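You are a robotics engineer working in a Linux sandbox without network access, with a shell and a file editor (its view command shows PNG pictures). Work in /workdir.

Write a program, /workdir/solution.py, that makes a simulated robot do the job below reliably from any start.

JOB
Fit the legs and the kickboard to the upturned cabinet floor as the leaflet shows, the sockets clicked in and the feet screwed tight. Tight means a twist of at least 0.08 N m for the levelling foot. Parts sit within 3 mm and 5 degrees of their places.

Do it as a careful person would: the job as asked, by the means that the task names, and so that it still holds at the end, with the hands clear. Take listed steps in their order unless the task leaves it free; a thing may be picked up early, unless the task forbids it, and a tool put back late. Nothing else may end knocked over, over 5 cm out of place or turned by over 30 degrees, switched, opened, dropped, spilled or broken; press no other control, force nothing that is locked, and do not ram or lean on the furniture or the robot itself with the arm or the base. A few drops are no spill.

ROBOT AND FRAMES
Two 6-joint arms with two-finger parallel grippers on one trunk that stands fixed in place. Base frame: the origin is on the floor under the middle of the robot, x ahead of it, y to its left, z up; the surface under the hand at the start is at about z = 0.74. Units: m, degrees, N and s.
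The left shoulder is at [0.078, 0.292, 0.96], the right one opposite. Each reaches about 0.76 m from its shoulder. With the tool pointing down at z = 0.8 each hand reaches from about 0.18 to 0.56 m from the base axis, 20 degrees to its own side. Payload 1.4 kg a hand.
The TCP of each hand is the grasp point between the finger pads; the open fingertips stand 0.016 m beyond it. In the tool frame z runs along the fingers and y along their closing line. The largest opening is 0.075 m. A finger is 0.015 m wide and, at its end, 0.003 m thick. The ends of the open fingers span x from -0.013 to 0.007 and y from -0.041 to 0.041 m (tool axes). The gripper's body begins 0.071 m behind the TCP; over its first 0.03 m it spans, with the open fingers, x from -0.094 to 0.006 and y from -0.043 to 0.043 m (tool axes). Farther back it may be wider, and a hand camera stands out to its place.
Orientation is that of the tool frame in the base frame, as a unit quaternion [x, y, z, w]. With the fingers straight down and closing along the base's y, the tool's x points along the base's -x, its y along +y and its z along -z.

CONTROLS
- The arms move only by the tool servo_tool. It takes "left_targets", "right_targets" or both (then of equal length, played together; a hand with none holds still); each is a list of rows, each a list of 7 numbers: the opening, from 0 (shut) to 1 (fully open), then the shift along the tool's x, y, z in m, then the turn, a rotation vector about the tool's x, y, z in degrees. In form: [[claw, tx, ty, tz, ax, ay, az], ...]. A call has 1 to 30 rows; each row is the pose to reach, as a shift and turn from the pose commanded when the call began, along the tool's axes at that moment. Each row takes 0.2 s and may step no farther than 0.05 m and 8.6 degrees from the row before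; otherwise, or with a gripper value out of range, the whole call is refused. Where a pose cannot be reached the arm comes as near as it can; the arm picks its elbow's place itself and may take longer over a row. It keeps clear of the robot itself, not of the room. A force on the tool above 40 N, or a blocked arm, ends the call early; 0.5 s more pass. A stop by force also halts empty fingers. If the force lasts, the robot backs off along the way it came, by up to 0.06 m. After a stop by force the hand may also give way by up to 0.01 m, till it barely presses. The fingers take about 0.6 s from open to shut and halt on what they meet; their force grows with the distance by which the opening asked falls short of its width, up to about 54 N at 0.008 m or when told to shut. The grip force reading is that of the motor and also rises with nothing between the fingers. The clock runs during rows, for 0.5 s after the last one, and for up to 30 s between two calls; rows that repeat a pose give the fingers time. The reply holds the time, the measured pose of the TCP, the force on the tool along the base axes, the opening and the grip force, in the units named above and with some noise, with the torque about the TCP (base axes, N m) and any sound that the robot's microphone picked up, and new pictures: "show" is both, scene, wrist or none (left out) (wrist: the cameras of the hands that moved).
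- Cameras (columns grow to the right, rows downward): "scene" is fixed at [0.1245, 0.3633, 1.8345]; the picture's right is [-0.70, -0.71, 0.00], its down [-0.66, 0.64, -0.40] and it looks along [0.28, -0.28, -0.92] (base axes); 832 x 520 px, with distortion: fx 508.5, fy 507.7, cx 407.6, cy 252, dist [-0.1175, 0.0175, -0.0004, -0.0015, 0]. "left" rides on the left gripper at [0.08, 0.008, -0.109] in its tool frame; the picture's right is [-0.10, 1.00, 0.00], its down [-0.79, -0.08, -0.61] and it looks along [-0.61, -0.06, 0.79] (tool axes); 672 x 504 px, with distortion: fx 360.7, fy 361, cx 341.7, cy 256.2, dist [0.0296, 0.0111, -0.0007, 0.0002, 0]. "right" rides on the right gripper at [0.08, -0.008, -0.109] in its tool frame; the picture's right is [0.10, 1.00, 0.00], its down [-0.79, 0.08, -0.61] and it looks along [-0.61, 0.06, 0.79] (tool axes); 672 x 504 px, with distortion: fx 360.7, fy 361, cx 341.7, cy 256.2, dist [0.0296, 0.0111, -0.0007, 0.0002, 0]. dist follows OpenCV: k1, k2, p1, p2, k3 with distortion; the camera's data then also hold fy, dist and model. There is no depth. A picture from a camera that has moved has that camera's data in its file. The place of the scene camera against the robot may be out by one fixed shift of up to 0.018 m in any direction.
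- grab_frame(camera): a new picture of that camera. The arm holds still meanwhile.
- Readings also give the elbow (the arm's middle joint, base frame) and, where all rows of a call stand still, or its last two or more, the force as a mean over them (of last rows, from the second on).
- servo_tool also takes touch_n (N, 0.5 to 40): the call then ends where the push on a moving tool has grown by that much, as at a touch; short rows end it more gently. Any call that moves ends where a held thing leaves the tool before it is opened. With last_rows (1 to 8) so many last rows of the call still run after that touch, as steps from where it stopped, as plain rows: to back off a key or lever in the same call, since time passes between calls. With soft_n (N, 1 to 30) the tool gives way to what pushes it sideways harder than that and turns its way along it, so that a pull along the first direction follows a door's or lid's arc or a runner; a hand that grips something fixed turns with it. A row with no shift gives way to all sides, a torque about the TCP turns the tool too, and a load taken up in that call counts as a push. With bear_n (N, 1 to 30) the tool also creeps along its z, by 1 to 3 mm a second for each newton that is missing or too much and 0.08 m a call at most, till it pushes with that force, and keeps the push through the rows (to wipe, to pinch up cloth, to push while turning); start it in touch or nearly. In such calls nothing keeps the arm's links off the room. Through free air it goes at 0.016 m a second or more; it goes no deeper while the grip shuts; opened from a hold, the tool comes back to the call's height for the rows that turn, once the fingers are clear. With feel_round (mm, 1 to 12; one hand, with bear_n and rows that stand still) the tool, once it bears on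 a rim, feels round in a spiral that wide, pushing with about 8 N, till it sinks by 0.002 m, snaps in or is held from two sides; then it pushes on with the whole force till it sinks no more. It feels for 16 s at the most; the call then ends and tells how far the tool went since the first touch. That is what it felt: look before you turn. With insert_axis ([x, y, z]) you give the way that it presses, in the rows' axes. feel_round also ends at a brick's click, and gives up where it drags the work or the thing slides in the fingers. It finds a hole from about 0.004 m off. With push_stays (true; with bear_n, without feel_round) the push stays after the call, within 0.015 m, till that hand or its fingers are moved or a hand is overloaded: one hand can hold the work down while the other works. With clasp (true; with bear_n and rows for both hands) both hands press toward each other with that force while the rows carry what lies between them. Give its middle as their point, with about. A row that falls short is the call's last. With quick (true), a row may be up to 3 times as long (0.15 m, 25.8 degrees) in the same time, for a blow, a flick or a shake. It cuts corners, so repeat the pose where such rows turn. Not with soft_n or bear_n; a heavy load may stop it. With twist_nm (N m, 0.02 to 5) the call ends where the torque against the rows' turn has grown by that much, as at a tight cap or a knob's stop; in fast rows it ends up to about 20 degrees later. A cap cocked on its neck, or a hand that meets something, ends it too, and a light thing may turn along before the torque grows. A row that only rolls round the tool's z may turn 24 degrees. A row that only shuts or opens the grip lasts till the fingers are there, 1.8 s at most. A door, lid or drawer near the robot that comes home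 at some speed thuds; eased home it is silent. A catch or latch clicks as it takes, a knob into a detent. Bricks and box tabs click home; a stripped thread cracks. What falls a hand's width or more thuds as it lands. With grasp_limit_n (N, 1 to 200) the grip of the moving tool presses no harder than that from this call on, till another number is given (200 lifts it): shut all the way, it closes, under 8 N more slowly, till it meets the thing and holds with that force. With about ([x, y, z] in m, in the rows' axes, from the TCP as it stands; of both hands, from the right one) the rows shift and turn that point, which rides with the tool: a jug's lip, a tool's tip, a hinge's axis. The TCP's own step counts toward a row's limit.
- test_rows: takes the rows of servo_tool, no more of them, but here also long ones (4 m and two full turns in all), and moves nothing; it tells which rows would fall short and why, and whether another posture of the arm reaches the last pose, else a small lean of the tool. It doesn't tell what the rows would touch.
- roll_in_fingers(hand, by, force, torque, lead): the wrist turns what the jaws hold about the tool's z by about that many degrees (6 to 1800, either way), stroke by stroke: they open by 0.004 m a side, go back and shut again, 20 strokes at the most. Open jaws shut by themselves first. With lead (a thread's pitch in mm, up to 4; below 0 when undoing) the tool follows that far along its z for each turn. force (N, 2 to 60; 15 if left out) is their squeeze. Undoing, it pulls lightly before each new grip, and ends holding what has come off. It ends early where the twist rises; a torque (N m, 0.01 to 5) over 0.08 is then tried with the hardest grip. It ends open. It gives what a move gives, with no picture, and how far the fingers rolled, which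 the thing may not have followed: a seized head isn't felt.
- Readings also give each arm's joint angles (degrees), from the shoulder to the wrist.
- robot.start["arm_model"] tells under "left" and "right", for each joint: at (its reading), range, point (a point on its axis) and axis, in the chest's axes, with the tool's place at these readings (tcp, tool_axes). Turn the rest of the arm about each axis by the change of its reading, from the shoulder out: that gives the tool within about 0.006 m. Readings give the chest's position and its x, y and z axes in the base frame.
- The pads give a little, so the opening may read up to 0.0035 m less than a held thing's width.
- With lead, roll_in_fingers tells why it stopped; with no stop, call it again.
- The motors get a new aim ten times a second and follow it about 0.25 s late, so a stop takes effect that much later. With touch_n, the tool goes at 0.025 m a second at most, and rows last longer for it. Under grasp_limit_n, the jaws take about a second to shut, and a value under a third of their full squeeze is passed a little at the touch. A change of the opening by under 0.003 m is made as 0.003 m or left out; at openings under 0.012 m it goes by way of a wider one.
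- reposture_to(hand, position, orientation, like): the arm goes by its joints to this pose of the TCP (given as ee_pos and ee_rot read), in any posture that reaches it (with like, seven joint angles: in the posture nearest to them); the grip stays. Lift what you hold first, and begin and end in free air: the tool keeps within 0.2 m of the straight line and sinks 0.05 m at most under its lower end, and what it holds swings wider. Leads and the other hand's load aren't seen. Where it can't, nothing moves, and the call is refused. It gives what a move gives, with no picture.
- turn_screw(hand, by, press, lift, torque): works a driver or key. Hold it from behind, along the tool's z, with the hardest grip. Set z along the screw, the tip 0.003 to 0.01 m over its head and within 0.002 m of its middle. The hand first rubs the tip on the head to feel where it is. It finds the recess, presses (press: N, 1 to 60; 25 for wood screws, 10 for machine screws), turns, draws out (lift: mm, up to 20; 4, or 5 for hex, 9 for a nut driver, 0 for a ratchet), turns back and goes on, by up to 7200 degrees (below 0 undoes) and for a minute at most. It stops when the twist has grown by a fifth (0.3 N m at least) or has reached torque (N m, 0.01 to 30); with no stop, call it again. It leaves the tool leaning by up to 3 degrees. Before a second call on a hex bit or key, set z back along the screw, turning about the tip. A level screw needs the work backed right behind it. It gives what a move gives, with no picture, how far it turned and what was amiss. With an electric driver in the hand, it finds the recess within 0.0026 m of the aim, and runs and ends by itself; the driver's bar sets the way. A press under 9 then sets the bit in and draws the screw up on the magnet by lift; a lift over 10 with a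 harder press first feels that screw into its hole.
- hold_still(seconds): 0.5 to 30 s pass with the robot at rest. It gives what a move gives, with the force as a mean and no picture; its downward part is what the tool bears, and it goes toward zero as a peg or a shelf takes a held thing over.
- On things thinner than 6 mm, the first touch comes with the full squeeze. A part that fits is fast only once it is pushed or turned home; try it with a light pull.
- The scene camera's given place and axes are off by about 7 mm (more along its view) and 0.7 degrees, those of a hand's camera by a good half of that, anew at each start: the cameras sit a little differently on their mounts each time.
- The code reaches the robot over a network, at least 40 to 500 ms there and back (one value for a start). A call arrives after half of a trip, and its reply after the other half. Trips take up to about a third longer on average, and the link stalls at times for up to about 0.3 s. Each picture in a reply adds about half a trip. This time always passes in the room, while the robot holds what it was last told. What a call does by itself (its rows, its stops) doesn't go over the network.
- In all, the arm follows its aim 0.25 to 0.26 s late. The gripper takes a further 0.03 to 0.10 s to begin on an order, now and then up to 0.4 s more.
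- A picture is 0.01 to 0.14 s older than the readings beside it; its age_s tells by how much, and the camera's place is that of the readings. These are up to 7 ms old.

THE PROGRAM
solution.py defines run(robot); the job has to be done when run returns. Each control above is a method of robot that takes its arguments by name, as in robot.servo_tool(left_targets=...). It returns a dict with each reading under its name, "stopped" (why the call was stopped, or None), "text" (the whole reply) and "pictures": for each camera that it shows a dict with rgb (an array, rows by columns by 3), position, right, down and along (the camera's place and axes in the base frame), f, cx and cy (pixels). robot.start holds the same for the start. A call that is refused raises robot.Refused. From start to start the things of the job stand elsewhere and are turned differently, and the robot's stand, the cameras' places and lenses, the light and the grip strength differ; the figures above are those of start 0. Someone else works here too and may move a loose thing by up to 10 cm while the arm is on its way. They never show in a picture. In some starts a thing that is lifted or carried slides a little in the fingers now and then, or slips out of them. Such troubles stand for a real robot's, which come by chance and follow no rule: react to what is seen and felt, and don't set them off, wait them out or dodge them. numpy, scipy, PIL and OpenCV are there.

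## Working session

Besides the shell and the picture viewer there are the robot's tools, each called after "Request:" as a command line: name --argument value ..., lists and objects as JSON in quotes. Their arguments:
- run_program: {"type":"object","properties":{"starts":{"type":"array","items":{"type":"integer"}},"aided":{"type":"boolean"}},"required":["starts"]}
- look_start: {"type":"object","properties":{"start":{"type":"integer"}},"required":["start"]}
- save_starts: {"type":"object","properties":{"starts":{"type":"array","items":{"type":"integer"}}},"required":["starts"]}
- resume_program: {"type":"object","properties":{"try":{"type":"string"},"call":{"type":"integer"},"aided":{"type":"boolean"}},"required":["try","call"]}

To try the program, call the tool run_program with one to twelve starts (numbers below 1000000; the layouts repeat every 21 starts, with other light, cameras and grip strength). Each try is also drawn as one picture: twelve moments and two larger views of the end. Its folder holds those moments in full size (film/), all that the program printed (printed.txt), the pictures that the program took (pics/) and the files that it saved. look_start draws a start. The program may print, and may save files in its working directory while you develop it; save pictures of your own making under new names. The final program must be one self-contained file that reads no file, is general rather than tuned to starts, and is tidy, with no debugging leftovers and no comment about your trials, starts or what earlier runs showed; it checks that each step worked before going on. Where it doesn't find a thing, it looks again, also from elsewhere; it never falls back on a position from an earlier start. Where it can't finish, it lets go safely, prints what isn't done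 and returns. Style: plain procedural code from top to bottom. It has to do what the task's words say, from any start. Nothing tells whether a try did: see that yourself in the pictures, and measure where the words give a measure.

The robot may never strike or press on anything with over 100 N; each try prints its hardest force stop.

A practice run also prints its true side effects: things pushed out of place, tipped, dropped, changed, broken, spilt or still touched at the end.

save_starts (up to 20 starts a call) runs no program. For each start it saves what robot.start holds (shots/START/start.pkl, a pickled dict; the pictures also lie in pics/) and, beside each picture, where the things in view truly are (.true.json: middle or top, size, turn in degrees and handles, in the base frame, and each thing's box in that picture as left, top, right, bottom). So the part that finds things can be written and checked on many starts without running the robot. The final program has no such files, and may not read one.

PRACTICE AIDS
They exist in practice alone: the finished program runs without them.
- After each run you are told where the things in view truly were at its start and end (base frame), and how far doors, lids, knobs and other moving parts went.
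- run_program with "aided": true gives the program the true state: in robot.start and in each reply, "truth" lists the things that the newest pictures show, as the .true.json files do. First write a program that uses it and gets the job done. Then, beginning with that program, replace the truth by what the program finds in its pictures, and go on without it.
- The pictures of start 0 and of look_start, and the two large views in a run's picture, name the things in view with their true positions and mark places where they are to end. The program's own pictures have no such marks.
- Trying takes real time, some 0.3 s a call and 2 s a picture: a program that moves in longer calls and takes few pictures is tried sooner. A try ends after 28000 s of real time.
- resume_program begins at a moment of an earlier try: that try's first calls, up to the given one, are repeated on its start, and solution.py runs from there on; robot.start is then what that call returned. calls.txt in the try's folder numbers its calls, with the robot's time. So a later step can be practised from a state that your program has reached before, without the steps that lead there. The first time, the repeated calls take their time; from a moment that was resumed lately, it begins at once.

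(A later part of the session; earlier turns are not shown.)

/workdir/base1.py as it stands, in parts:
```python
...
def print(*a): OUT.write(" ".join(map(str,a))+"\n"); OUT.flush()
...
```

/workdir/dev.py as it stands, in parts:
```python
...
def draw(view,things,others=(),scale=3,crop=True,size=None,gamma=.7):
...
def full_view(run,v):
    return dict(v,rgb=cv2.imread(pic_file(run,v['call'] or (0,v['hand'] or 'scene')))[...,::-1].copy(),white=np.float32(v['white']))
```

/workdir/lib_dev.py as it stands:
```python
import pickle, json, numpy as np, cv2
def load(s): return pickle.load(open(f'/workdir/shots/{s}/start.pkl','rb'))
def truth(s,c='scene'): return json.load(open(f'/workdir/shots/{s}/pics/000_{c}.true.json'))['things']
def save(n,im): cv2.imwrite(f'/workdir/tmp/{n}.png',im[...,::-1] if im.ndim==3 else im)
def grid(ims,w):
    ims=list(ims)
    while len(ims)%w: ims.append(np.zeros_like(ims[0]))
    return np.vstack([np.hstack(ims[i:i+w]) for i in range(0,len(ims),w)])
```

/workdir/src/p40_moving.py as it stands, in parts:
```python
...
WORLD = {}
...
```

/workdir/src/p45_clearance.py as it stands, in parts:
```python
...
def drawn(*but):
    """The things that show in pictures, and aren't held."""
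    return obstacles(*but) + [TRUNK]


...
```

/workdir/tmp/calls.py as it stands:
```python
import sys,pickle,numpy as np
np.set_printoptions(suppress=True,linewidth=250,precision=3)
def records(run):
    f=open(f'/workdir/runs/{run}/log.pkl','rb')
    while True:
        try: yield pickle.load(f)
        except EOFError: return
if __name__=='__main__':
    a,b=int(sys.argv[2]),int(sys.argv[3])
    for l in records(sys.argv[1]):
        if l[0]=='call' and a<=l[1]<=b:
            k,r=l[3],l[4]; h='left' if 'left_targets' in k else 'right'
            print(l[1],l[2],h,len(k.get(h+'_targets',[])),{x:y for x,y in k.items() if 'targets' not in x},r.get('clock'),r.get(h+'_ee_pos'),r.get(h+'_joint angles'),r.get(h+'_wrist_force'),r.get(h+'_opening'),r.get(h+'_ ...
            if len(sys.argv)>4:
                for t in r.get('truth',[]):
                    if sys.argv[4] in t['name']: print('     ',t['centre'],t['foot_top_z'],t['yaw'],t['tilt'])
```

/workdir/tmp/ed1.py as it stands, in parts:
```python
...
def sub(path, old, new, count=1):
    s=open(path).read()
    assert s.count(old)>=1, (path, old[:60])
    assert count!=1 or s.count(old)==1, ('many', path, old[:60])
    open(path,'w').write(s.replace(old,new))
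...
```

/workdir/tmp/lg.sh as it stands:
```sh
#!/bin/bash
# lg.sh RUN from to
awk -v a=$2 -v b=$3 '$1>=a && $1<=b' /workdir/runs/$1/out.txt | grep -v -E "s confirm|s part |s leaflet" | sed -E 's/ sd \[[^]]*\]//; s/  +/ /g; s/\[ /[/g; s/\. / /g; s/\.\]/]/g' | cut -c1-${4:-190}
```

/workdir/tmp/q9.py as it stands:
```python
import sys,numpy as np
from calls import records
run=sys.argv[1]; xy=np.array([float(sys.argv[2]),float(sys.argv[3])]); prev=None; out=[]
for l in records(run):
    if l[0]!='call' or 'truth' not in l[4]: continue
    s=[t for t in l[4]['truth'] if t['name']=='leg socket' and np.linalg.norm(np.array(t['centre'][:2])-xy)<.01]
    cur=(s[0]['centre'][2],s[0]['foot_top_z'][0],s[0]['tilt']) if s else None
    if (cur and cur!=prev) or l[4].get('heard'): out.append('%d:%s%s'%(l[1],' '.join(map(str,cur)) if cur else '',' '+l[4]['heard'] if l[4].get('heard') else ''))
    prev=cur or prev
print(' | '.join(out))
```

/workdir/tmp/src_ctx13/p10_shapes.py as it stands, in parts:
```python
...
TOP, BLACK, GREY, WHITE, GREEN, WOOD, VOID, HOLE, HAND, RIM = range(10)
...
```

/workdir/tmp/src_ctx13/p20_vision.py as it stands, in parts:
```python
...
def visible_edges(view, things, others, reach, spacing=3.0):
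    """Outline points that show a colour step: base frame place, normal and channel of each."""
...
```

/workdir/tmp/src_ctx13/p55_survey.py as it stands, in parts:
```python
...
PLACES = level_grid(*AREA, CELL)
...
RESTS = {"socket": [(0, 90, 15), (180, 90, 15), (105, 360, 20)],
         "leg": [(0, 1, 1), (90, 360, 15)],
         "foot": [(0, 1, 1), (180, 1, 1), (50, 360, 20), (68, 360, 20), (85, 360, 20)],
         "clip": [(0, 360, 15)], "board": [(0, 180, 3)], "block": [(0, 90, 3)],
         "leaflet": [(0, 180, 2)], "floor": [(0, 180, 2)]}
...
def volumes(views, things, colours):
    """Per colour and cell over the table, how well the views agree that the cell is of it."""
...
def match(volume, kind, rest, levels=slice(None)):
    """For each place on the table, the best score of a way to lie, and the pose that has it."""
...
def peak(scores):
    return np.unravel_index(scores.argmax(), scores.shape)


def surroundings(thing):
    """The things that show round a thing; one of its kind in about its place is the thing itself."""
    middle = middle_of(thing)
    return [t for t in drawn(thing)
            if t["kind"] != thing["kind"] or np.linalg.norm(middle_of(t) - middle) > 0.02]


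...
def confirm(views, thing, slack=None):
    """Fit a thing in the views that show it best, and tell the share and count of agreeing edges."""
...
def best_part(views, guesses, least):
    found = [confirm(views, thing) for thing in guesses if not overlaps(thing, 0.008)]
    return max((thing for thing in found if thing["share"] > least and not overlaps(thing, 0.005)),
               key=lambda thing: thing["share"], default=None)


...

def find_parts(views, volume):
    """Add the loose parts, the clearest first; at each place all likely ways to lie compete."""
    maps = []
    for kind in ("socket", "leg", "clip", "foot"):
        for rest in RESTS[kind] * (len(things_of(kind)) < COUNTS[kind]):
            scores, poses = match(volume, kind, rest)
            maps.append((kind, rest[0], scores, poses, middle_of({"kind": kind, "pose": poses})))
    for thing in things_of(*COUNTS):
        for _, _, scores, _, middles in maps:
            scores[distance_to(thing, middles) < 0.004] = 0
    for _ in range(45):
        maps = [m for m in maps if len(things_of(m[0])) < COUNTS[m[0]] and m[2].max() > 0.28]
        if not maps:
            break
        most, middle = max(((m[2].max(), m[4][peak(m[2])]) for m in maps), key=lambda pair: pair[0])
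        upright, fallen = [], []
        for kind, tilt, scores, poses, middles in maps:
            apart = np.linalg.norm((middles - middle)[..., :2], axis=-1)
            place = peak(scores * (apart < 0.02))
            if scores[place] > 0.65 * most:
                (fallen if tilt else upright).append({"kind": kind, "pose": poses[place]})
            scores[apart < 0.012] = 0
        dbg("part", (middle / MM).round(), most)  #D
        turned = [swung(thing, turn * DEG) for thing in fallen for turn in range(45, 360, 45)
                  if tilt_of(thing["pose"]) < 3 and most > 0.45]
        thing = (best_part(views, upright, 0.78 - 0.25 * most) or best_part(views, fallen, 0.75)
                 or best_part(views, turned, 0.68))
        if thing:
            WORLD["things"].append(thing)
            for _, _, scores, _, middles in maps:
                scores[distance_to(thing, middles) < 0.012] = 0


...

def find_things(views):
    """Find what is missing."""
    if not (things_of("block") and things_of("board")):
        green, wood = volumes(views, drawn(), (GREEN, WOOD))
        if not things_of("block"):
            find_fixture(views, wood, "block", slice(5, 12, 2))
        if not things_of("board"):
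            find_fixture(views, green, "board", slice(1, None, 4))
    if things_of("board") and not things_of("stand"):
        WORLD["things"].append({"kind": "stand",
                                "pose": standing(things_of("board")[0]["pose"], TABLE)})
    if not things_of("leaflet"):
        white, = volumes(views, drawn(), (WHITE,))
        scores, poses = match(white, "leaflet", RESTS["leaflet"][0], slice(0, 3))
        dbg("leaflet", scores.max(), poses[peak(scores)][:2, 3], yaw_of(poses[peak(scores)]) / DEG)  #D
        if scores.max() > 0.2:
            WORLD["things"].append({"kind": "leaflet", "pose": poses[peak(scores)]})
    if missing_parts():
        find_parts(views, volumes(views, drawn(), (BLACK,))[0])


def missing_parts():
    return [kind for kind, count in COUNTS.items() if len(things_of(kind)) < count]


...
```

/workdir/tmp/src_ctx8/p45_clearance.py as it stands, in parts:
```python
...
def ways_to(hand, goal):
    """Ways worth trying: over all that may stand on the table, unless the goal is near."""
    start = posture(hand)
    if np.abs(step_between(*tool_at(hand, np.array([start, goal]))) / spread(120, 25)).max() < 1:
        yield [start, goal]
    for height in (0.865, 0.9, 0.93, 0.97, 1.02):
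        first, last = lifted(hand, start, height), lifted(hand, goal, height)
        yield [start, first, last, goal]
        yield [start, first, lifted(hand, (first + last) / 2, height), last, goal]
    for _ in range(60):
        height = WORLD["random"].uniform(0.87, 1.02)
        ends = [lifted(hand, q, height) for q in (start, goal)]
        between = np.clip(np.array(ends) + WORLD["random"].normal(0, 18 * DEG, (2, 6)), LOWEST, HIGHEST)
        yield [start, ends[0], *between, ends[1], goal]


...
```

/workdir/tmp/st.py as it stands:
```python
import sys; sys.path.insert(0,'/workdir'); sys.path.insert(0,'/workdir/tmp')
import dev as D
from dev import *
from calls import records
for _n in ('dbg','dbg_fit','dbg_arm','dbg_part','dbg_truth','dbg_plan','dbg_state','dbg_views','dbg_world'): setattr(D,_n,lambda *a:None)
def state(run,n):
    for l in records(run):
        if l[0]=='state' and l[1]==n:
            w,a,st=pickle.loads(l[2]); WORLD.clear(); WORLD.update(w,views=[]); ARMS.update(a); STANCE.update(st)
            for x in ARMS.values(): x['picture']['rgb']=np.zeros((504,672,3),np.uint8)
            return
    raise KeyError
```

```bash
cd /workdir/tmp && export OMP_NUM_THREADS=1 OPENBLAS_NUM_THREADS=1 && python3 q9.py 045_start68 0.305 -0.035 | fold -w 250 | head -20; echo; python3 q9.py 045_start68 0.432 -0.035 | fold -w 250 | head; echo;  python3 q9.py 045_start71 0.394 0.194 | fold -w 250 | head; bash lg.sh 045_start68 782 841 200 | grep -v "^[0-9]* [0-9]*s fit" | tail -60
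```

```text
116: snap | 139: snap | 161: snap | 175:0.791 0.771 1 | 176:0.792 0.773 1 | 177:0.778 0.759 1 | 178:0.778 0.757 3 | 179:0.778 0.758 1 | 180:0.775 0.755 1 | 181:0.772 0.752 1 | 182:0.77 0.75 1 | 183:0.766 0.746 1 snap

116: snap | 130:0.809 0.789 1 | 132:0.803 0.783 1 | 133:0.781 0.762 1 | 134:0.781 0.761 3 | 135:0.781 0.761 1 | 136:0.775 0.756 0 | 137:0.773 0.753 1 | 138:0.77 0.751 1 | 139:0.766 0.746 1 snap | 161:0.766 0.746 1 snap | 183:0.766 0.746 1 snap | 238:
0.765 0.746 1 | 811:0.765 0.746 0

116: snap | 131:0.797 0.776 1 | 132:0.781 0.762 1 | 133:0.774 0.754 2 | 134:0.771 0.752 1 | 135:0.77 0.75 1 | 136:0.766 0.746 1 snap | 162:0.766 0.746 1 snap | 194:0.766 0.746 1 snap | 217:0.765 0.746 1 | 650:0.765 0.746 0
782 2003s seated? foot [1.6 -3.5 15.2 -0.8 -0.9 0 ] -177.55
782 2003s truth foot [0.303, -0.034, 0.871] [0.838, 0.903] yaw -150 tilt 1
782 2003s STATE step
782 2003s STROKE right 27 0
783 2007s foot height 14.48
783 2007s truth foot [0.303, -0.034, 0.871] [0.838, 0.903] yaw -150 tilt 1
785 2013s foot height 14.76
785 2013s truth foot [0.303, -0.034, 0.871] [0.838, 0.903] yaw -150 tilt 1
786 2015s shut r tcp [289.5 -45.5 898.4] lag [0.3 -0.7 0.2 -0.5 0.7 -0.3] F [1.5 1.7 0.1] T [0.03, 0.06, -0.01] o 53 13.2
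788 2024s turned r tcp [287.5 -38.5 897 ] err [0 5.3 0.3 1.4 0.2 0.7] lag [-0.4 -1.5 1 -0.3 0.2 1.2] F [4.1 3.9 1.5] T [0.01, -0.03, 0.08] o 53 12.6
791 2033s foot height 11.7
791 2033s truth foot [0.303, -0.034, 0.869] [0.836, 0.901] yaw 54 tilt 1
792 2036s shut r tcp [291.8 -44.2 896.4] lag [0.3 -0.8 0.3 -0.6 -0.4 -0.3] F [1.6 1.5 -0.1] T [-0.03, -0.05, -0.03] o 53.2 13.3
794 2045s turned r tcp [287.2 -38.9 895 ] err [0.7 0.5 0.3 0.3 -0.3 0.4] lag [-0.3 -1.2 0.7 -0.8 -0.8 1.1] F [4.2 3.3 0.2] T [-0.05, -0.05, 0.06] o 53 11.6
797 2054s foot height 11.22
797 2054s truth foot [0.303, -0.034, 0.867] [0.835, 0.9] yaw -102 tilt 1
798 2056s shut r tcp [291.5 -42.5 896 ] lag [0.3 -0.7 0.2 -0.5 -0.5 -0.3] F [1.5 1.4 -0.2] T [-0.03, -0.02, -0.05] o 53.2 12.1
800 2065s turned r tcp [290.7 -41.1 894.7] err [-0.2 1 0.4 0.1 -0.1 0.7] lag [-0.5 -1.3 1 -1.1 -0.8 1.3] F [3.4 4.6 2.5] T [-0.18, -0.02, 0.07] o 53 11.5
803 2074s foot height 9.23
803 2074s truth foot [0.303, -0.034, 0.865] [0.833, 0.898] yaw 103 tilt 1
804 2076s shut r tcp [291.6 -44.2 895.7] lag [0.3 -0.8 0.3 -0.6 -0.4 -0.3] F [1.6 1.6 0.3] T [-0.05, 0.01, -0.04] o 53.5 12.9
806 2084s turned r tcp [288.9 -40 894.5] err [0.3 1.5 0.5 0.4 -0.1 0.6] lag [-0.4 -1.3 1 -0.9 -0.6 1.3] F [4.6 4.3 2.2] T [-0.1, -0.05, 0.08] o 53.2 11.6
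809 2094s foot height 7.64
809 2094s truth foot [0.303, -0.034, 0.864] [0.831, 0.896] yaw -52 tilt 1
810 2096s shut r tcp [291.6 -43.7 893.3] lag [0.3 -0.7 0.2 -0.5 -0.3 -0.2] F [1.6 1.4 0.1] T [-0.02, -0.07, 0.03] o 53.5 12.9
812 2105s turned r tcp [289 -40 891.9] err [0.5 1 0.4 0.2 -0.1 0.5] lag [-0.4 -1.4 1 -1 -0.7 1.1] F [3.9 4.1 3.3] T [-0.12, -0.04, 0.1] o 53.2 11.7
815 2114s foot height 5.83
815 2114s truth foot [0.303, -0.034, 0.862] [0.83, 0.894] yaw 152 tilt 1
816 2117s shut r tcp [291.6 -42.5 891.6] lag [0.3 -0.6 0 -0.5 -0.2 -0 ] F [1.5 1.6 0.2] T [-0.02, -0.01, -0.02] o 53.2 11.9
817 2119s turned r tcp [291 -42 891] err [-0.4 0.6 -0.4 -0 0.3 0.4] lag [-0.4 1.1 -1.1 0.8 -0.6 1 ] F [-2.4 -3.2 -0.5] T [-0.04, -0.05, 0.07] o 53.2 11.9
818 2121s turned r tcp [291 -42.5 890.7] err [-0.2 0.2 -0.4 0 0.3 0.8] lag [-0.3 1.2 -1.2 0.9 -0.6 1.5] F [-4.2 -6.1 0.6] T [0.03, -0.08, 0.04] o 53.2 11.5
819 2123s turned r tcp [290.3 -43.1 890.8] err [-0.7 -0.5 -0.1 0.1 -0.1 0.5] lag [-0.4 1.6 -1.7 1.3 1.1 1.1] F [-4 -4.3 0.5] T [0.07, 0.04, 0.09] o 53.2 11.4
820 2124s turned r tcp [290.7 -42.4 890.2] err [-0.2 0.1 -0.5 -0 -0.1 0.4] lag [-0.4 1.3 -1.4 -1 0.5 1 ] F [-6.2 -6.5 -0.7] T [0.03, 0.04, 0.07] o 53.2 12
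821 2126s turned r tcp [291.1 -42.1 891 ] err [0.3 0.2 0.5 0.2 -0.3 0.5] lag [-0.4 -1.2 0.6 -0.9 -0.9 1.1] F [4.5 5 2 ] T [-0.13, -0.03, 0.08] o 53.2 12.3
822 2128s turned r tcp [291 -42 890.8] err [0.3 0.2 0.5 0.1 -0.2 0.5] lag [-0.4 -1.3 0.9 -1.1 -0.4 1.1] F [5.8 5.5 2.8] T [-0.09, 0.02, 0.07] o 53.2 12.4
823 2129s turned r tcp [291.2 -42 890.5] err [0.5 0 0.4 0.1 -0.2 0.8] lag [-0.4 -1.4 1 -1.1 -0.4 1.4] F [4.7 3.9 2.3] T [-0.08, -0.06, 0.07] o 53.2 11.1
824 2131s turned r tcp [291.3 -41.8 890.2] err [0.5 0.1 0.4 0.2 -0.1 0.7] lag [-0.3 -1.4 1 -1.1 -0.2 1.4] F [3 3.7 0.5] T [-0.07, -0.08, 0.04] o 53.2 11.7
827 2140s foot height 4.26
827 2140s truth foot [0.303, -0.034, 0.86] [0.828, 0.893] yaw -2 tilt 1
828 2142s shut r tcp [292.6 -44.1 889.5] lag [0.2 -0.7 0 -0.5 -0.4 -0.2] F [1.6 1.4 0.1] T [-0.04, 0.02, -0.01] o 53.2 12.3
829 2146s turned r tcp [291.2 -44.8 889 ] err [-0.3 -0.2 -0.2 0.1 0.2 0.2] lag [-0.3 1.3 -1.4 1 -0.6 0.9] F [-3.8 -6 -0.7] T [0.05, -0.09, 0.09] o 53.2 11.7
830 2147s turned r tcp [290.2 -44.2 888.7] err [-0 0.4 -0.3 0 0.2 0.8] lag [-0.4 1.2 -1.2 0.9 -0.7 1.5] F [-3.8 -5.6 -1.4] T [0.01, -0.14, 0.05] o 53.2 11.7
831 2149s turned r tcp [289.2 -44.4 888.8] err [-0.2 -0.1 0 -0.1 -0.1 0.6] lag [-0.5 1.3 -1.3 1 1 1.1] F [-3.1 -4.3 -0.2] T [0.08, 0.08, 0.09] o 53.2 11.6
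832 2151s turned r tcp [289.2 -43.6 887.9] err [0.5 0.2 -0.7 0.2 0 0.7] lag [-0.3 1.3 0.7 -0.9 -0.7 1.4] F [0 -0.3 2.2] T [-0.09, -0.06, 0.07] o 53.2 11.8
833 2152s turned r tcp [289 -43.2 888.7] err [0.8 -0.1 0.3 0.1 -0.3 0.5] lag [-0.4 -1.2 0.7 -0.9 0.9 1.2] F [3.5 5.9 2.8] T [0.0, 0.07, 0.03] o 53.2 11.8
834 2154s turned r tcp [289.1 -42.3 888.6] err [1.2 -0.2 0.4 0.3 -0.2 0.5] lag [-0.2 -1.3 0.8 -0.9 -0.7 1.3] F [3.8 5.3 2.6] T [-0.12, -0.05, 0.09] o 53.2 12.4
835 2155s turned r tcp [288.2 -41.2 888.4] err [0.2 0 0.4 -0.1 -0.1 1.3] lag [-0.4 -1.6 1.2 -1.4 1 1.8] F [5.9 5.2 2.2] T [-0.05, -0.01, 0.15] o 53.2 12.2
836 2157s turned r tcp [286.9 -40.5 888.1] err [-1.4 -0.1 0.3 0.2 -0.2 2.3] lag [-0.6 -1.2 0.8 -0.9 0.6 2.8] F [5.2 5.4 1.8] T [-0.09, 0.08, 0.34] o 53.2 12
838 2161s twist r tcp [286.7 -40.5 888.1] err [-0.4 -0.3 0.1 0 -0.2 3 ] lag [-0.5 -1.5 1.2 -1.2 0.5 3.6] F [5.4 4.9 1.7] T [-0.1, 0.05, 0.54] o 52.7 54.2
841 2166s foot height 4.08
841 2166s truth foot [0.303, -0.034, 0.859] [0.826, 0.891] yaw -152 tilt 1
841 2166s lean [-0.33 -3.52]
841 2166s STATE step
841 2166s PLAN board [553 64 803] tilt 0 left seat 0 slant 18 pad [-10 0 103] [23 75 14 85 73 -67]
```

```bash
cd /workdir && cat dev.py | head -60; cat tmp/calls.py; for r in runs/04[05]_start* runs/034_*; do grep -H "WORLD" $r/out.txt | grep -o "^[^ ]* \|[a-z]*\[[-0-9, ]*\]t[0-9]*" | tr '\n' ' ' | sed 's/runs\//\n/g' | grep "\]t"; done
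```

```text
import glob as _g, pickle, json, sys
from lib_dev import *
for _f in sorted(_g.glob('/workdir/src/p*.py')): exec(compile(open(_f).read(),_f,'exec'))
np.set_printoptions(suppress=True,linewidth=200,precision=2)
def rep_cam(p):
    U,_,V=np.linalg.svd(np.array([p['right'],p['down'],p['along']]).T); return frame(U@V,p['position'])
def rep_tool(r,h): return frame(Rotation.from_quat(r[h+'_ee_rot']).as_matrix(),r[h+'_ee_pos'])
def draw(view,things,others=(),scale=3,crop=True,size=None,gamma=.7):
    pts,n,c=visible_edges(view,list(things),list(others),2,1.5); U=project(view,pts)
    im=(255*np.clip(colours_of(view)*.85,0,1)**gamma).astype(np.uint8)
    if crop:
        m=project(view,apply(things[0]['pose'],np.vstack([p['points'] for p in SHAPES[things[0]['kind']]]))); lo,hi=m.min(0),m.max(0); c=(lo+hi)/2; half=min(max(hi-lo)/2+12,330); scale=(size or 380)/2/half; o=c-half; sz=(size or 380,)*2
    else: o=np.zeros(2); sz=(int(im.shape[1]*scale),int(im.shape[0]*scale))
    im=cv2.warpAffine(im,np.array([[scale,0,-o[0]*scale],[0,scale,-o[1]*scale]]),sz,flags=cv2.INTER_CUBIC)
    for u in (U-o)*scale: cv2.circle(im,(int(u[0]*16),int(u[1]*16)),10,(255,0,0),-1,cv2.LINE_AA,4)
    return im
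def readlog(run):
    f=open(f'/workdir/{run}/log.pkl','rb'); out=[]
    while True:
        try: out.append(pickle.load(f))
        except EOFError: return out
_PM={}
def pic_file(run,call):
    import glob
    if run not in _PM:
        m={}
        for c in ('left','right','scene'):
            fs=sorted(glob.glob(f'/workdir/{run}/pics/*_{c}.png'),key=lambda f:int(f.split('/')[-1].split('_')[0]))
            ns=[0]+[l[1] for l in readlog(run) if l[0]=='call' and c in l[4].get('pictures',{})]
            m.update({(n,c):f for n,f in zip(ns,fs)})
        _PM[run]=m
    return _PM[run][call]
def full_view(run,v):
    return dict(v,rgb=cv2.imread(pic_file(run,v['call'] or (0,v['hand'] or 'scene')))[...,::-1].copy(),white=np.float32(v['white']))
import sys,pickle,numpy as np
np.set_printoptions(suppress=True,linewidth=250,precision=3)
def records(run):
    f=open(f'/workdir/runs/{run}/log.pkl','rb')
    while True:
        try: yield pickle.load(f)
        except EOFError: return
if __name__=='__main__':
    a,b=int(sys.argv[2]),int(sys.argv[3])
    for l in records(sys.argv[1]):
        if l[0]=='call' and a<=l[1]<=b:
            k,r=l[3],l[4]; h='left' if 'left_targets' in k else 'right'
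            print(l[1],l[2],h,len(k.get(h+'_targets',[])),{x:y for x,y in k.items() if 'targets' not in x},r.get('clock'),r.get(h+'_ee_pos'),r.get(h+'_joint angles'),r.get(h+'_wrist_force'),r.get(h+'_opening'),r.get(h+'_grasp_force'))
            if len(sys.argv)>4:
                for t in r.get('truth',[]):
                    if sys.argv[4] in t['name']: print('     ',t['centre'],t['foot_top_z'],t['yaw'],t['tilt'])
040_start44/out.txt:683  board[611, 151, 803]t10 
040_start51/out.txt:433  foot[521, 17, 759]t72 
040_start51/out.txt:631  foot[518, 18, 758]t70 
045_start68/out.txt:98  foot[584, -205, 764]t83 
045_start68/out.txt:363  foot[585, -205, 765]t84 
045_start68/out.txt:496  foot[346, 25, 778]t72 
045_start71/out.txt:98  foot[422, -116, 768]t54 
045_start71/out.txt:354  foot[423, -115, 767]t52 
045_start71/out.txt:550  foot[240, 46, 775]t71 
045_start74/out.txt:96  foot[588, -317, 756]t73 
045_start76/out.txt:578  foot[656, -336, 759]t73 
045_start78/out.txt:95  foot[599, -307, 760]t74 
045_start78/out.txt:489  foot[293, -62, 775]t73 
034_start15/out.txt:54  foot[598, -308, 759]t71 
034_start15/out.txt:375  foot[298, 24, 771]t72 
034_start2/out.txt:292  leg[268, 176, 769]t91 
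034_start2/out.txt:310  leg[268, 176, 769]t91 
034_start2/out.txt:329  leg[268, 176, 769]t91 
034_start2/out.txt:817  leg[822, -243, 750]t91 
034_start2/out.txt:840  leg[829, -243, 751]t90 
034_start2/out.txt:858  leg[829, -243, 751]t90 
034_start2/out.txt:878  leg[829, -243, 751]t90 
```

```bash
cd /workdir && for r in 045_start68 045_start71 045_start76 045_start78 040_start51 034_start15 034_start2; do echo == $r; grep "confirm" runs/$r/out.txt | awk '{if ($NF>0.6 && $(NF-1)>20) print}' | cut -c1-100 | head -20; done; echo ghosts; grep -h "confirm" runs/045_start74/out.txt | awk '{if ($NF>0.6 && $(NF-1)>20) print}'
```

```text
== 045_start68
98 234s confirm foot [ 614. -199.  756.] 52.22 0.61
98 234s confirm foot [ 621. -202.  756.] 56.9 0.63
98 234s confirm foot [ 584. -205.  764.] 83.14 0.94
98 234s confirm foot [ 584. -205.  764.] 83.11 0.94
98 234s confirm foot [ 628. -211.  762.] 77.55 0.66
363 886s confirm foot [ 585. -205.  765.] 83.64 0.97
496 1230s confirm foot [346.  25. 778.] 72.04 0.93
== 045_start71
98 250s confirm foot [ 422. -116.  768.] 53.67 0.9
354 943s confirm foot [ 423. -115.  767.] 52.35 0.9
550 1494s confirm foot [238.  58. 769.] 51.25 0.68
550 1494s confirm foot [240.  46. 775.] 70.65 0.98
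550 1494s confirm foot [240.  46. 775.] 70.68 0.98
== 045_start76
578 1352s confirm foot [ 652. -351.  751.] 51.11 0.61
578 1352s confirm foot [ 657. -339.  758.] 71.75 0.87
578 1352s confirm foot [ 656. -336.  759.] 72.52 0.93
== 045_start78
95 204s confirm foot [ 604. -307.  758.] 59.29 0.68
95 204s confirm foot [ 599. -308.  760.] 73.18 0.98
95 204s confirm foot [ 599. -307.  760.] 73.88 0.98
489 1087s confirm foot [293. -62. 775.] 72.16 0.98
489 1087s confirm foot [293. -62. 775.] 73.49 0.99
489 1087s confirm foot [293. -62. 775.] 73.51 0.99
== 040_start51
433 1160s confirm foot [521.  17. 759.] 71.51 0.93
631 1746s confirm foot [518.  18. 758.] 70.28 0.94
== 034_start15
54 175s confirm foot [ 598. -308.  759.] 71.1 0.98
54 175s confirm foot [ 598. -308.  759.] 71.38 0.99
54 175s confirm foot [ 598. -308.  759.] 72.02 0.98
375 1008s confirm foot [298.  24. 771.] 72.22 0.67
== 034_start2
292 1029s confirm leg [268. 176. 769.] 90.66 0.89
310 1125s confirm socket [253. 235. 752.] 179.94 0.68
329 1226s confirm socket [252. 236. 754.] 179.99 0.72
374 1403s confirm leg [184. 559. 758.] 95.27 0.65
391 1502s confirm leg [ 792. -252.  758.] 101.18 0.62
538 2167s confirm leg [578. 268. 742.] 77.69 0.62
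556 2266s confirm leg [ 528. -244.  770.] 88.89 0.61
556 2266s confirm leg [ 578. -231.  765.] 93.07 0.7
658 2684s confirm leg [ 537. -242.  769.] 90.05 0.71
676 2783s confirm leg [ 537. -245.  771.] 86.11 0.69
676 2783s confirm leg [ 537. -245.  771.] 86.11 0.69
676 2783s confirm leg [ 622. -229.  758.] 81.91 0.61
718 2949s confirm leg [ 789. -253.  756.] 88.94 0.63
817 3477s confirm leg [ 822. -243.  750.] 91.21 0.75
840 3592s confirm leg [ 829. -243.  751.] 90.23 0.72
904 3894s confirm leg [ 525. -243.  769.] 90.58 0.68
904 3894s confirm leg [ 533. -242.  768.] 93.21 0.64
904 3894s confirm leg [ 533. -242.  768.] 93.21 0.64
904 3894s confirm leg [114. 584. 765.] 79.67 0.65
970 4221s confirm leg [ 519. -243.  770.] 91.65 0.63
ghosts
96 229s confirm foot [ 588. -317.  756.] 73.12 0.69
719 1811s confirm foot [ 391. -150.  774.] 39.72 0.62
```

```bash
cd /workdir/tmp && export OMP_NUM_THREADS=1 OPENBLAS_NUM_THREADS=1 && cat > v1.py <<'EOF'
from st import *
import time
run=sys.argv[1]; L=list(records(run))
vs=[l for l in L if l[0]=='views']; sts=[l[1] for l in L if l[0]=='state']
P=np.array([float(sys.argv[2]),float(sys.argv[3])])
for l in vs[:int(sys.argv[4])]:
    n=min(s for s in sts if s>=l[1]); state(run,n)
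    V=[full_view('runs/'+run,v) for v in l[2]]
    first=l is vs[0]
    WORLD['things']=[t for t in WORLD['things'] if not (t['kind'] in ('socket','leg','clip','foot') and 'seat' not in t)]
    vol=volumes(V,drawn(),(BLACK,))[0]
    sc,poses=match(vol,'foot',RESTS['foot'][0])
    near=np.linalg.norm(PLACES[...,:2]-P,axis=-1)<.012
    k=peak(sc*near); th={'kind':'foot','pose':poses[k]}
    counts=[len(visible_edges(v,[th],surroundings(th),4,6.0)[0]) for v in V]
    c=confirm(V,th)
    print(l[1],len(V),'score %.2f'%sc[k],poses[k][:3,3],'share %.2f'%c['share'],sorted(counts)[::-1][:8],flush=True)
    if first:
        ks=np.argsort(counts)[::-1][:6]
        ims=[draw(V[k],[c],surroundings(c),size=300)[::-1,::-1] for k in ks]
        cv2.imwrite('a.png',np.vstack([np.hstack(ims[:3]),np.hstack(ims[3:])])[...,::-1])
EOF
python3 v1.py 045_start74 0.203 -0.09 6
```

```text
96 44 score 0.45 [ 0.205 -0.09   0.74 ] share 0.76 [35, 29, 27, 27, 27, 25, 24, 22]
719 20 score 0.33 [ 0.205 -0.09   0.74 ] share 0.82 [25, 22, 13, 13, 11, 7, 7, 5]
765 20 score 0.42 [ 0.205 -0.085  0.74 ] share 0.95 [23, 22, 21, 17, 13, 10, 6, 5]
810 20 score 0.36 [ 0.205 -0.085  0.74 ] share 0.92 [24, 20, 11, 11, 8, 0, 0, 0]
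856 20 score 0.37 [ 0.205 -0.09   0.74 ] share 0.93 [28, 16, 16, 12, 8, 8, 4, 0]
904 20 score 0.32 [ 0.205 -0.085  0.74 ] share 0.80 [27, 23, 14, 9, 6, 0, 0, 0]
```

View /workdir/tmp/a.png

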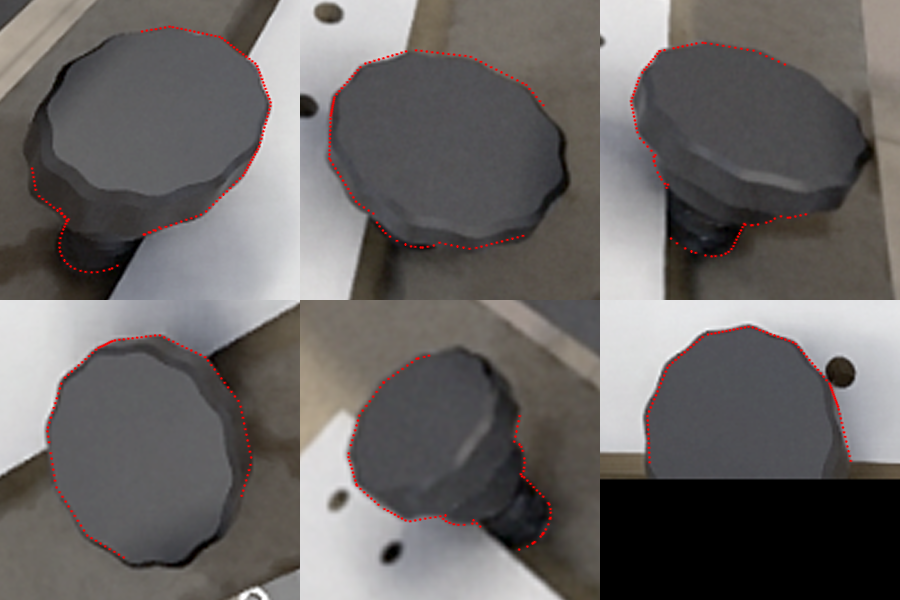

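```bash
cd /workdir/tmp && cp -r ../src src_ctx14 && cat > e.py <<'EOF'
from ed1 import *
P='/workdir/src/p55_survey.py'
sub(P,'''def find_parts(views, volume):
    """Add the loose parts, the clearest first; at each place all likely ways to lie compete."""''','''def find_parts(views, volume, least):
    """Add the loose parts, the clearest first; at each place all likely ways to lie compete.

    least is the share of edges that have to agree for a part that isn't upright.
    """''')
sub(P,'''        thing = (best_part(views, upright, 0.78 - 0.25 * most) or best_part(views, fallen, 0.75)
                 or best_part(views, turned, 0.68))''','''        thing = (best_part(views, upright, 0.78 - 0.25 * most) or best_part(views, fallen, least)
                 or best_part(views, turned, least))''')
sub(P,'''def find_things(views):
    """Find what is missing."""''','''def find_things(views, last):
    """Find what is missing; on the last look, doubtful finds count too."""''')
sub(P,'''    if missing_parts():
        find_parts(views, volumes(views, drawn(), (BLACK,))[0])
''','''    for least in (0.82, 0.7) if last else (0.82,):
        if missing_parts():
            find_parts(views, volumes(views, drawn(), (BLACK,))[0], least)
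''')
sub(P,"        find_things(views)\n","        find_things(views, tours == 2)\n")
sub(P,"    for _ in range(45):\n        maps =","    for _ in range(60):\n        maps =")
EOF
python3 e.py; bash lg.sh 045_start68 287 322 210 | tail -75
```

```text
287 706s fit floor holes 0.93 255 d [-0.1 -0.3 -0.4 -0.9 -0.1 -0.1] at [291.2 -41.6 755.6] -91.4 0.9
287 706s fit m leg 0.97 157 d [0.2 -0.6 -0.4 -0 -0.8 0.1] at [291.4 -42.1 760.9] -91.3 1.3
287 706s seated? leg [0.6 0.2 -0.4 0.8 -0 0.1] 0.1
287 706s truth leg [0.304, -0.034, 0.809] [0.761, 0.857] yaw 1 tilt 1
287 706s STATE step
287 706s PLAN clip [258 -229 749] tilt 0 right seat 2 slant 40 pad [0 0 15] [-2 19 146 28 51 -108]
288 706s resync l [0.2 -2.2 -1 1.4 0.4 -0.2] [-0.1 0.1 0.1 -0.3 -0.1 0 ]
291 715s resync r [-0 0 0.1 -0.4 -0.2 0.2] [-0 -0 0 0 0 -0]
293 723s fit m clip 0.73 148 d [-1.1 0.2 -1.4 0 -0 -0.1] at [256.5 -229.1 740 ] -10.5 0.1
294 723s resync r [0.4 0.9 0.6 -0.9 -1.2 -0.5] [-0.1 -0.1 -0.1 0.2 0 -0 ]
296 728s fit m clip 0.76 166 d [0.7 0.2 0.5 0.1 0 -0 ] at [257.2 -228.9 740.5] -10.5 0.2
296 728s poised 20 r tcp [256.7 -242 778.2] err [-3.3 0.2 -0.9 0.2 0.3 -0.1] lag [0.6 1 0.6 -1 1.2 0.8] F [-0.4 -1.6 3 ] T [0.1, 0.07, 0.03] o 62 0.1
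298 732s fit m clip 0.70 152 d [0.6 0.3 -0.2 0 0 0 ] at [257.7 -228.6 740.3] -10.4 0.2
298 732s poised 20 r tcp [259.9 -241.6 779 ] err [-0.1 0.6 -0 -0.1 0.1 0 ] lag [0.4 1 0.7 -1 1.2 0.5] F [-0 -1.5 3.2] T [0.1, 0.07, 0.05] o 62 0
299 734s fit m clip 0.69 161 d [1 -0.8 -0.3 0 0 0 ] at [258.1 -229.7 740.2] -10.5 0.2
299 734s at grasp r tcp [258.4 -236.4 759.7] err [-0.1 -0.9 -0.6 -0.5 -0 0.3] lag [0.3 0.9 0.7 -1 -1.2 0.7] F [0.2 -1.6 3.4] T [-0.1, 0.05, 0.08] o 62 0
300 737s shut r tcp [257.9 -236.6 759.9] lag [0.3 0.6 0.2 -0.7 -0.3 0.4] F [-0.8 -0.4 2.4] T [-0.07, 0.03, 0.04] o 40.5 20.3
301 739s lifted r tcp [259.3 -236.7 794.5] err [1.4 -0.1 -0.4 0.1 0 -0.1] lag [0.3 -1.3 -1 1.1 -0.2 0.3] F [-0.4 -0.5 -4.7] T [-0.04, -0.1, 0.02] o 40.5 20.1
302 745s fit m clip 0.75 115 d [0.5 0.3 -1 0.4 0.3 -8.4] at [364.2 192.7 895.3] -99.4 2.7
303 745s resync r [0.1 1.7 0.6 -0.8 0.8 0.7] [-0 -0.1 -0 0 -0 -0 ]
306 752s fit floor holes 0.90 224 d [1.1 -0.4 -1.9 0.3 -0.1 -0 ] at [424.7 184.9 754.1] -91.4 0.4
306 752s hover clip 0 4.86 [-2.2 -0.5 0 ]
308 756s fit floor holes 0.91 215 d [0.4 -0.2 -1.1 0.3 -0.2 -0.1] at [425.1 184.7 754.9] -91.5 0.4
308 756s hover clip 1 13.47 [0.9 0.8 0 ]
310 760s fit floor holes 0.92 221 d [-0.7 -0.1 -1.8 0.4 -0.1 0 ] at [424.4 184.6 754.2] -91.4 0.4
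310 760s hover clip 0 5.5 [0.2 0.8 0 ]
311 762s dropped err -0.1 0.3 -3.1 -0.6 0.3 0.3 lag 0.2 2.2 -0.4 -0.3 0.7 0.5 F -2 -4 2 T -0.06 0.06 0.07
312 764s lower 65 0 err -0.7 0.6 60.1 -0.2 0.4 -0.2 lag 0.1 1.2 0.9 -1.3 0.7 0.5 F 2 1 2 T -0.07 0.05 0.04
312 764s fit floor holes 0.87 237 d [-0.1 0.1 -0.8 -0 -0.1 -0.3] at [424.3 184.7 755.2] -91.7 0.1
312 764s landed 1 err -0.7 0.4 -13.9 0.2 0.3 0 lag 0.1 1.2 0.9 -1.3 0.7 0.5 F 2 1 2 T -0.07 0.05 0.04
313 766s lower 55 0 err 0.4 -0.4 55.4 -0 0.1 0.1 lag 0.2 2 0.4 -1.2 1.3 -0.4 F -1 -1 2 T -0.03 0.14 0.05
314 769s lower 40 0 err 1 0.7 41.4 0.2 -0.2 -0.3 lag 0.2 2 0.5 -1 0.9 0.6 F 0 -1 3 T -0.08 0.09 0.06
315 772s lower 22 0 err 0.9 -0.1 22.7 -0.3 -0.1 -0 lag 0.2 1.8 0.9 -1.5 -1 -0.4 F -0 -1 3 T -0.06 0.07 -0.12
316 776s lower 5 0 err 0.4 1.1 6.1 0.1 -0.1 -0.3 lag 0.1 1.8 0.8 -1.3 -1 0.6 F -0 -0 3 T -0.15 0.02 -0.01
317 778s lower -1 4 err -1.1 -0.1 -2 -0.1 0.2 0 lag 0.1 3.6 1.4 0.7 -1.4 -0.6 F -2 -3 8 T -0.05 0.11 -0.04
318 779s fit m clip 0.88 102 d [-1.6 -1.2 1.2 0.1 -0.3 -1.4] at [422.7 183.5 785.3] -93.2 0.4
318 779s fit floor holes 0.95 369 d [-0.3 -0.1 0.3 0.2 0.1 0.3] at [423.9 184.6 756.3] -91.4 0.2
318 779s pushed clip [-1.1 -1.4 0.5 -0.3 -0.5 -1.8]
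320 783s open r tcp [417.6 180.2 804.1] lag [0.2 1.1 -0.4 0.5 -0.3 -0.1] F [-2.8 -5.3 0.8] T [0.01, -0.07, 0.01] o 62.2 0
321 785s fit floor holes 0.87 302 d [2.4 0.4 1.9 0.4 -0.6 0.1] at [426.4 185 757.9] -91.4 0.7
321 785s fit m clip 0.84 144 d [-0.1 0.2 0.9 -0.8 0.4 10.2] at [426 185 786.8] -81.2 0.4
321 785s seated? clip [-0.2 -0.1 0.9 -0.4 -0.7 -0 ] 10.16
321 785s truth clip [0.442, 0.198, 0.792] [0.784, 0.8] yaw -79 tilt 0
321 785s TROUBLE the clip hasn't stayed in its place
322 785s resync r [0.2 -2.5 -0.4 0.9 -0.5 -0.2] [-0.1 0.1 0.1 -0.1 -0 0 ]
```

```bash
cd /workdir/tmp && python3 sm.py '045_start76' | tail -5 | cut -c1-200; bash lg.sh 045_start76 989 1030 230 | grep -v "resync" | head -60
```

```text
897 2191s foot(421,66) l>0 s10 p52 gra1 hov1 lan1 pus1
924 2249s screw l n27 p0 strokes 22 h 15,14,12,11,9,7,6,4,2,3
988 2418s board(620,79) r>N s72 p104 gra3 !stop:the arm was blocked TROUBLE the board isn't where it should be
1093 2690s board(385,513) l>0 s9 p102 gra1 sli6
1141 2799s cpu 299 s
990 2425s lookout 140 [1.03 1.06 1.14] [-250.12 -108.93 143.41]
992 2432s fit m board 0.96 224 d [1 -0.2 -0.3 -0.2 0.3 0 ] at [621.8 79 744.7] -90.4 0.2
998 2444s poised 32 r tcp [610.9 -78.6 875.8] err [0.7 -0.5 0.9 -0.3 -0.2 -0.2] lag [0.4 2 0.6 -1.1 0.8 0.6] F [0.4 -1 3.1] T [0.06, 0.08, 0.03] o 65.9 0.1
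999 2446s at grasp r tcp [610.6 -59.3 845.4] err [-0.4 -0.1 -3.6 -0.2 0.4 -0 ] lag [0.4 1.4 1.1 -1.7 0.8 0.8] F [0.8 -1.3 2.2] T [0.04, 0.08, 0.06] o 65.9 0
1000 2448s at grasp r tcp [609.6 -59.5 842.8] err [-1.4 -0.3 -6.2 -0.2 0.9 -0.3] lag [0.2 -2.4 0.1 -0.7 -1.1 0.1] F [11.4 -0.7 -2.2] T [-0.1, 0.04, -0.03] o 65.9 0
1001 2450s at grasp r tcp [611.4 -58.6 845.2] err [0.4 0.6 -3.8 -0.1 0.3 -0.2] lag [0.1 -2.5 -1.3 1.4 -1.1 -1.2] F [0.1 0.9 -3.5] T [-0.03, -0.05, -0.07] o 65.9 0
1002 2452s shut r tcp [612.7 -59 846.3] lag [0.2 -1.1 -0.5 0.3 -0.5 -0.2] F [-3.6 0.1 -0.1] T [0.04, -0.1, 0.1] o 15.9 54.7
1003 2454s lifted r tcp [611.9 -59.3 875.6] err [-0.8 -0.3 -10.7 -0.1 0.5 0 ] lag [0.2 -4.2 -2.9 0.2 -4.6 -0.2] F [0.1 0.3 -6.8] T [-0.45, -0.09, -0.04] o 15.9 54.9
1006 2467s lookout 140 [0.62 0.65 0.66] [-102.1 78.87 310.64]
1010 2475s ! grab_frame {'taken': ''}
1010 2475s fit m board 0.17 50 d [-8.2 -3.4 7.2 1.3 -4.7 1.2] at [383 512.6 857 ] -118.8 8.8
1010 2475s fit m board 0.14 40 d [-7 -2.2 9.4 -0 -3 0.2] at [384.3 513.7 859.2] -119.7 10.6
1010 2475s fit m board 0.15 44 d [-7.4 -2.4 7.4 3.4 -6.3 0.9] at [383.8 513.5 857.2] -119.2 7.6
1010 2475s fit m board 0.14 41 d [-5.5 0.2 9.4 -4.5 -1.6 -0.2] at [385.7 516.2 859.2] -120.0 10.2
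1010 2475s fit m board 0.13 41 d [-2.2 3.6 -0.6 -2.4 -4.3 -3.9] at [389.1 519.5 849.2] -124.1 4.8
1010 2475s TROUBLE the board isn't where it should be
1011 2475s ! servo_tool {'stopped': 'stopped in row 10 (right hand): the arm was blocked; the commanded pose is now the measured one', 'stopped in row 10 (right hand)': 'the arm was blocked; the commanded pose is now the measured 
```

```bash
cd /workdir/tmp && python3 sm.py '045_start79' | tail -4 | cut -c1-200; grep -n "PLAN board" ../runs/045_start79/out.txt;  bash lg.sh 045_start79 781 830 260 | grep -v "confirm\| part " | head -50
```

```text
721 1742s screw r n27 p0 strokes 21 h 14,14,12,10,8,7,5,4,3
780 1899s board(563,28) l>0 s30 p104 gra1 TROUBLE the right arm was stopped: out of reach
863 2101s board(472,342) l>0 s12 p103 gra1 sli9
919 2220s cpu 199 s
866:780 1899s PLAN board [563.  28. 804.] tilt 0 left seat 0 slant 30 pad [-10.   0. 104.] [ 23.  75.  14.  78.  62. -64.]
938:863 2101s PLAN board [472. 342. 797.] tilt 1 left seat 0 slant 12 pad [-10.   0. 103.] [ -6.  34.  90.  51.  79. -65.]
781 1905s lookout 140 [0.97 1.01 1.08] [-172.52 158.01 133.34]
782 1905s resync l [-0.8 0.1 0.6 -0.5 -0.9 -0.5] [-0.1 -0 0 -0 -0 0.1]
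783 1912s fit m board 0.95 156 d [-1.6 -0.8 -1 0.4 0.1 0.3] at [562 26.8 745.5] -89.8 0.5
784 1912s resync l [0 1.7 1.3 -1 -1.4 0.7] [-0.2 -0.1 -0 0 0 -0 ]
786 1918s resync l [0.4 2.3 -1.3 1.8 -1.3 -1.3] [-0.1 -0.1 -0.2 0.1 0.1 0.1]
788 1922s poised 28 l tcp [550 49.6 883.8] err [-0.4 -0.3 0.4 -0 0 0.1] lag [0.3 1.8 0.4 -1.1 1 0.7] F [-1.2 1.4 2.3] T [-0.03, 0.11, -0.09] o 66 0
789 1924s at grasp l tcp [553.3 42.6 858.4] err [1.6 -0 2.1 -0.2 -0.2 -0.1] lag [0.5 1.5 1.3 -1.5 1.2 0.9] F [-0.3 1 2.5] T [-0.05, 0.08, -0.07] o 66 0.1
790 1926s shut l tcp [552.6 42.3 857.7] lag [0.1 0.8 -0.3 -0.4 0.6 0.2] F [-6.6 3.5 0.5] T [-0.27, -0.02, -0.1] o 15.8 59
791 1929s lifted l tcp [550.6 44.1 896 ] err [-2 1.7 -1.8 0.3 0.4 0.1] lag [0.2 0.9 -3.4 0.2 -0.4 0.1] F [-12.4 5.3 -6.6] T [-0.02, -0.03, -0.05] o 15.8 59.3
792 1929s resync l [0.2 2.5 -2.2 1.3 0.2 0.2] [-0.1 -0 -0.1 0.1 -0 -0 ]
793 1932s lookout 140 [1.02 1.12 1.16] [-283.71 -10.32 156.28]
794 1932s resync r [-0.5 -0.3 0.1 -1.4 -0.7 -0.9] [0.2 0 -0.1 0 0.1 0.1]
795 1936s ! servo_tool {'right hand out of reach, approached as far as the arm can': 'row 26 (row 26: the arm would meet the other arm; short by 0.013 m and 1.0 degrees)', 'the right forearm leant on something, up to 4 N': ''}
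796 1942s resync r [-0.2 0.1 0.3 0.2 0 -0.2] [-0.1 -0.1 0 -0 -0 0 ]
796 1943s TROUBLE the right arm was stopped: out of reach
797 1946s lifted l tcp [494.3 39.8 947.1] err [-0.9 0.8 -1.1 0 0.1 -0 ] lag [0.2 0.9 -3.2 0.8 -1.4 0.5] F [-11.7 5.2 -8.1] T [0.03, -0.1, -0.06] o 15.8 59.1
800 1957s resync l [0.2 2.1 -1.7 1.4 -0.6 0.3] [-0.1 -0.1 -0.2 0.2 -0 -0.1]
802 1966s lookout 133 [0.79 0.88 0.9 ] [-175.56 -193.85 144.8 ]
803 1966s resync r [1 0.3 1 1.5 0 -0.7] [0.1 -0 -0 -0 0.2 -0 ]
806 1976s ! grab_frame {'taken': ''}
806 1976s fit m board 0.89 198 d [-1.8 -1.2 -3.1 -0 -0.2 0.1] at [475.8 344 800.2] -59.6 1.9
807 1976s resync l [-0.3 1.1 1.5 -1.7 -1.5 -0.8] [0.1 -0 -0 0.1 0.1 0.1]
811 1985s lower -1 0 err -1.6 -1 -1.3 0 0.3 0 lag 0.3 0.3 -0.1 -1.9 -0.7 0.8 F -1 0 -1 T -0.01 0.11 -0.01
812 1986s lower -3 0 err 0.3 1.1 -2 0.2 -0 0.2 lag -0.4 0.4 0 -1.8 -2.2 -0.6 F -0 -1 -1 T 0.09 0.15 0.06
814 1989s open l tcp [464.4 354.4 852.5] lag [-0.3 0.4 0 -0.9 -0.6 -0.2] F [-0.1 0.1 -0.4] T [0.02, 0.01, -0.01] o 44.7 0
816 1991s ! grab_frame {'taken': ''}
816 1991s fit m board 0.93 152 d [0.7 0.4 -4.1 -0.3 0.1 -0 ] at [471 341.5 735.9] -60.0 0.3
819 1997s resync r [0.2 1.3 -0.2 -0.6 1 0.6] [0 -0 -0.4 0.1 -0 -0 ]
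821 2002s resync r [-0.6 -1.2 0.9 1.7 -0.9 -0.9] [0.1 0.1 -0 -0 0.1 0.1]
823 2006s resync r [-0.5 -0.5 1.1 1.7 1 -0.8] [0.2 -0 0 -0 0.1 0.1]
825 2010s resync r [-0.6 0.6 -0.6 -1 -1.1 -0.9] [0.1 -0 0 -0 -0 0.1]
827 2014s resync r [-0.4 -0.6 1.1 1.3 -0.8 -0.4] [0.1 0.1 -0.1 0 0 -0 ]
829 2020s resync r [0.6 0.5 1.3 -1.3 0.8 0.9] [-0.1 -0.1 0.1 -0.1 -0 0.1]
```

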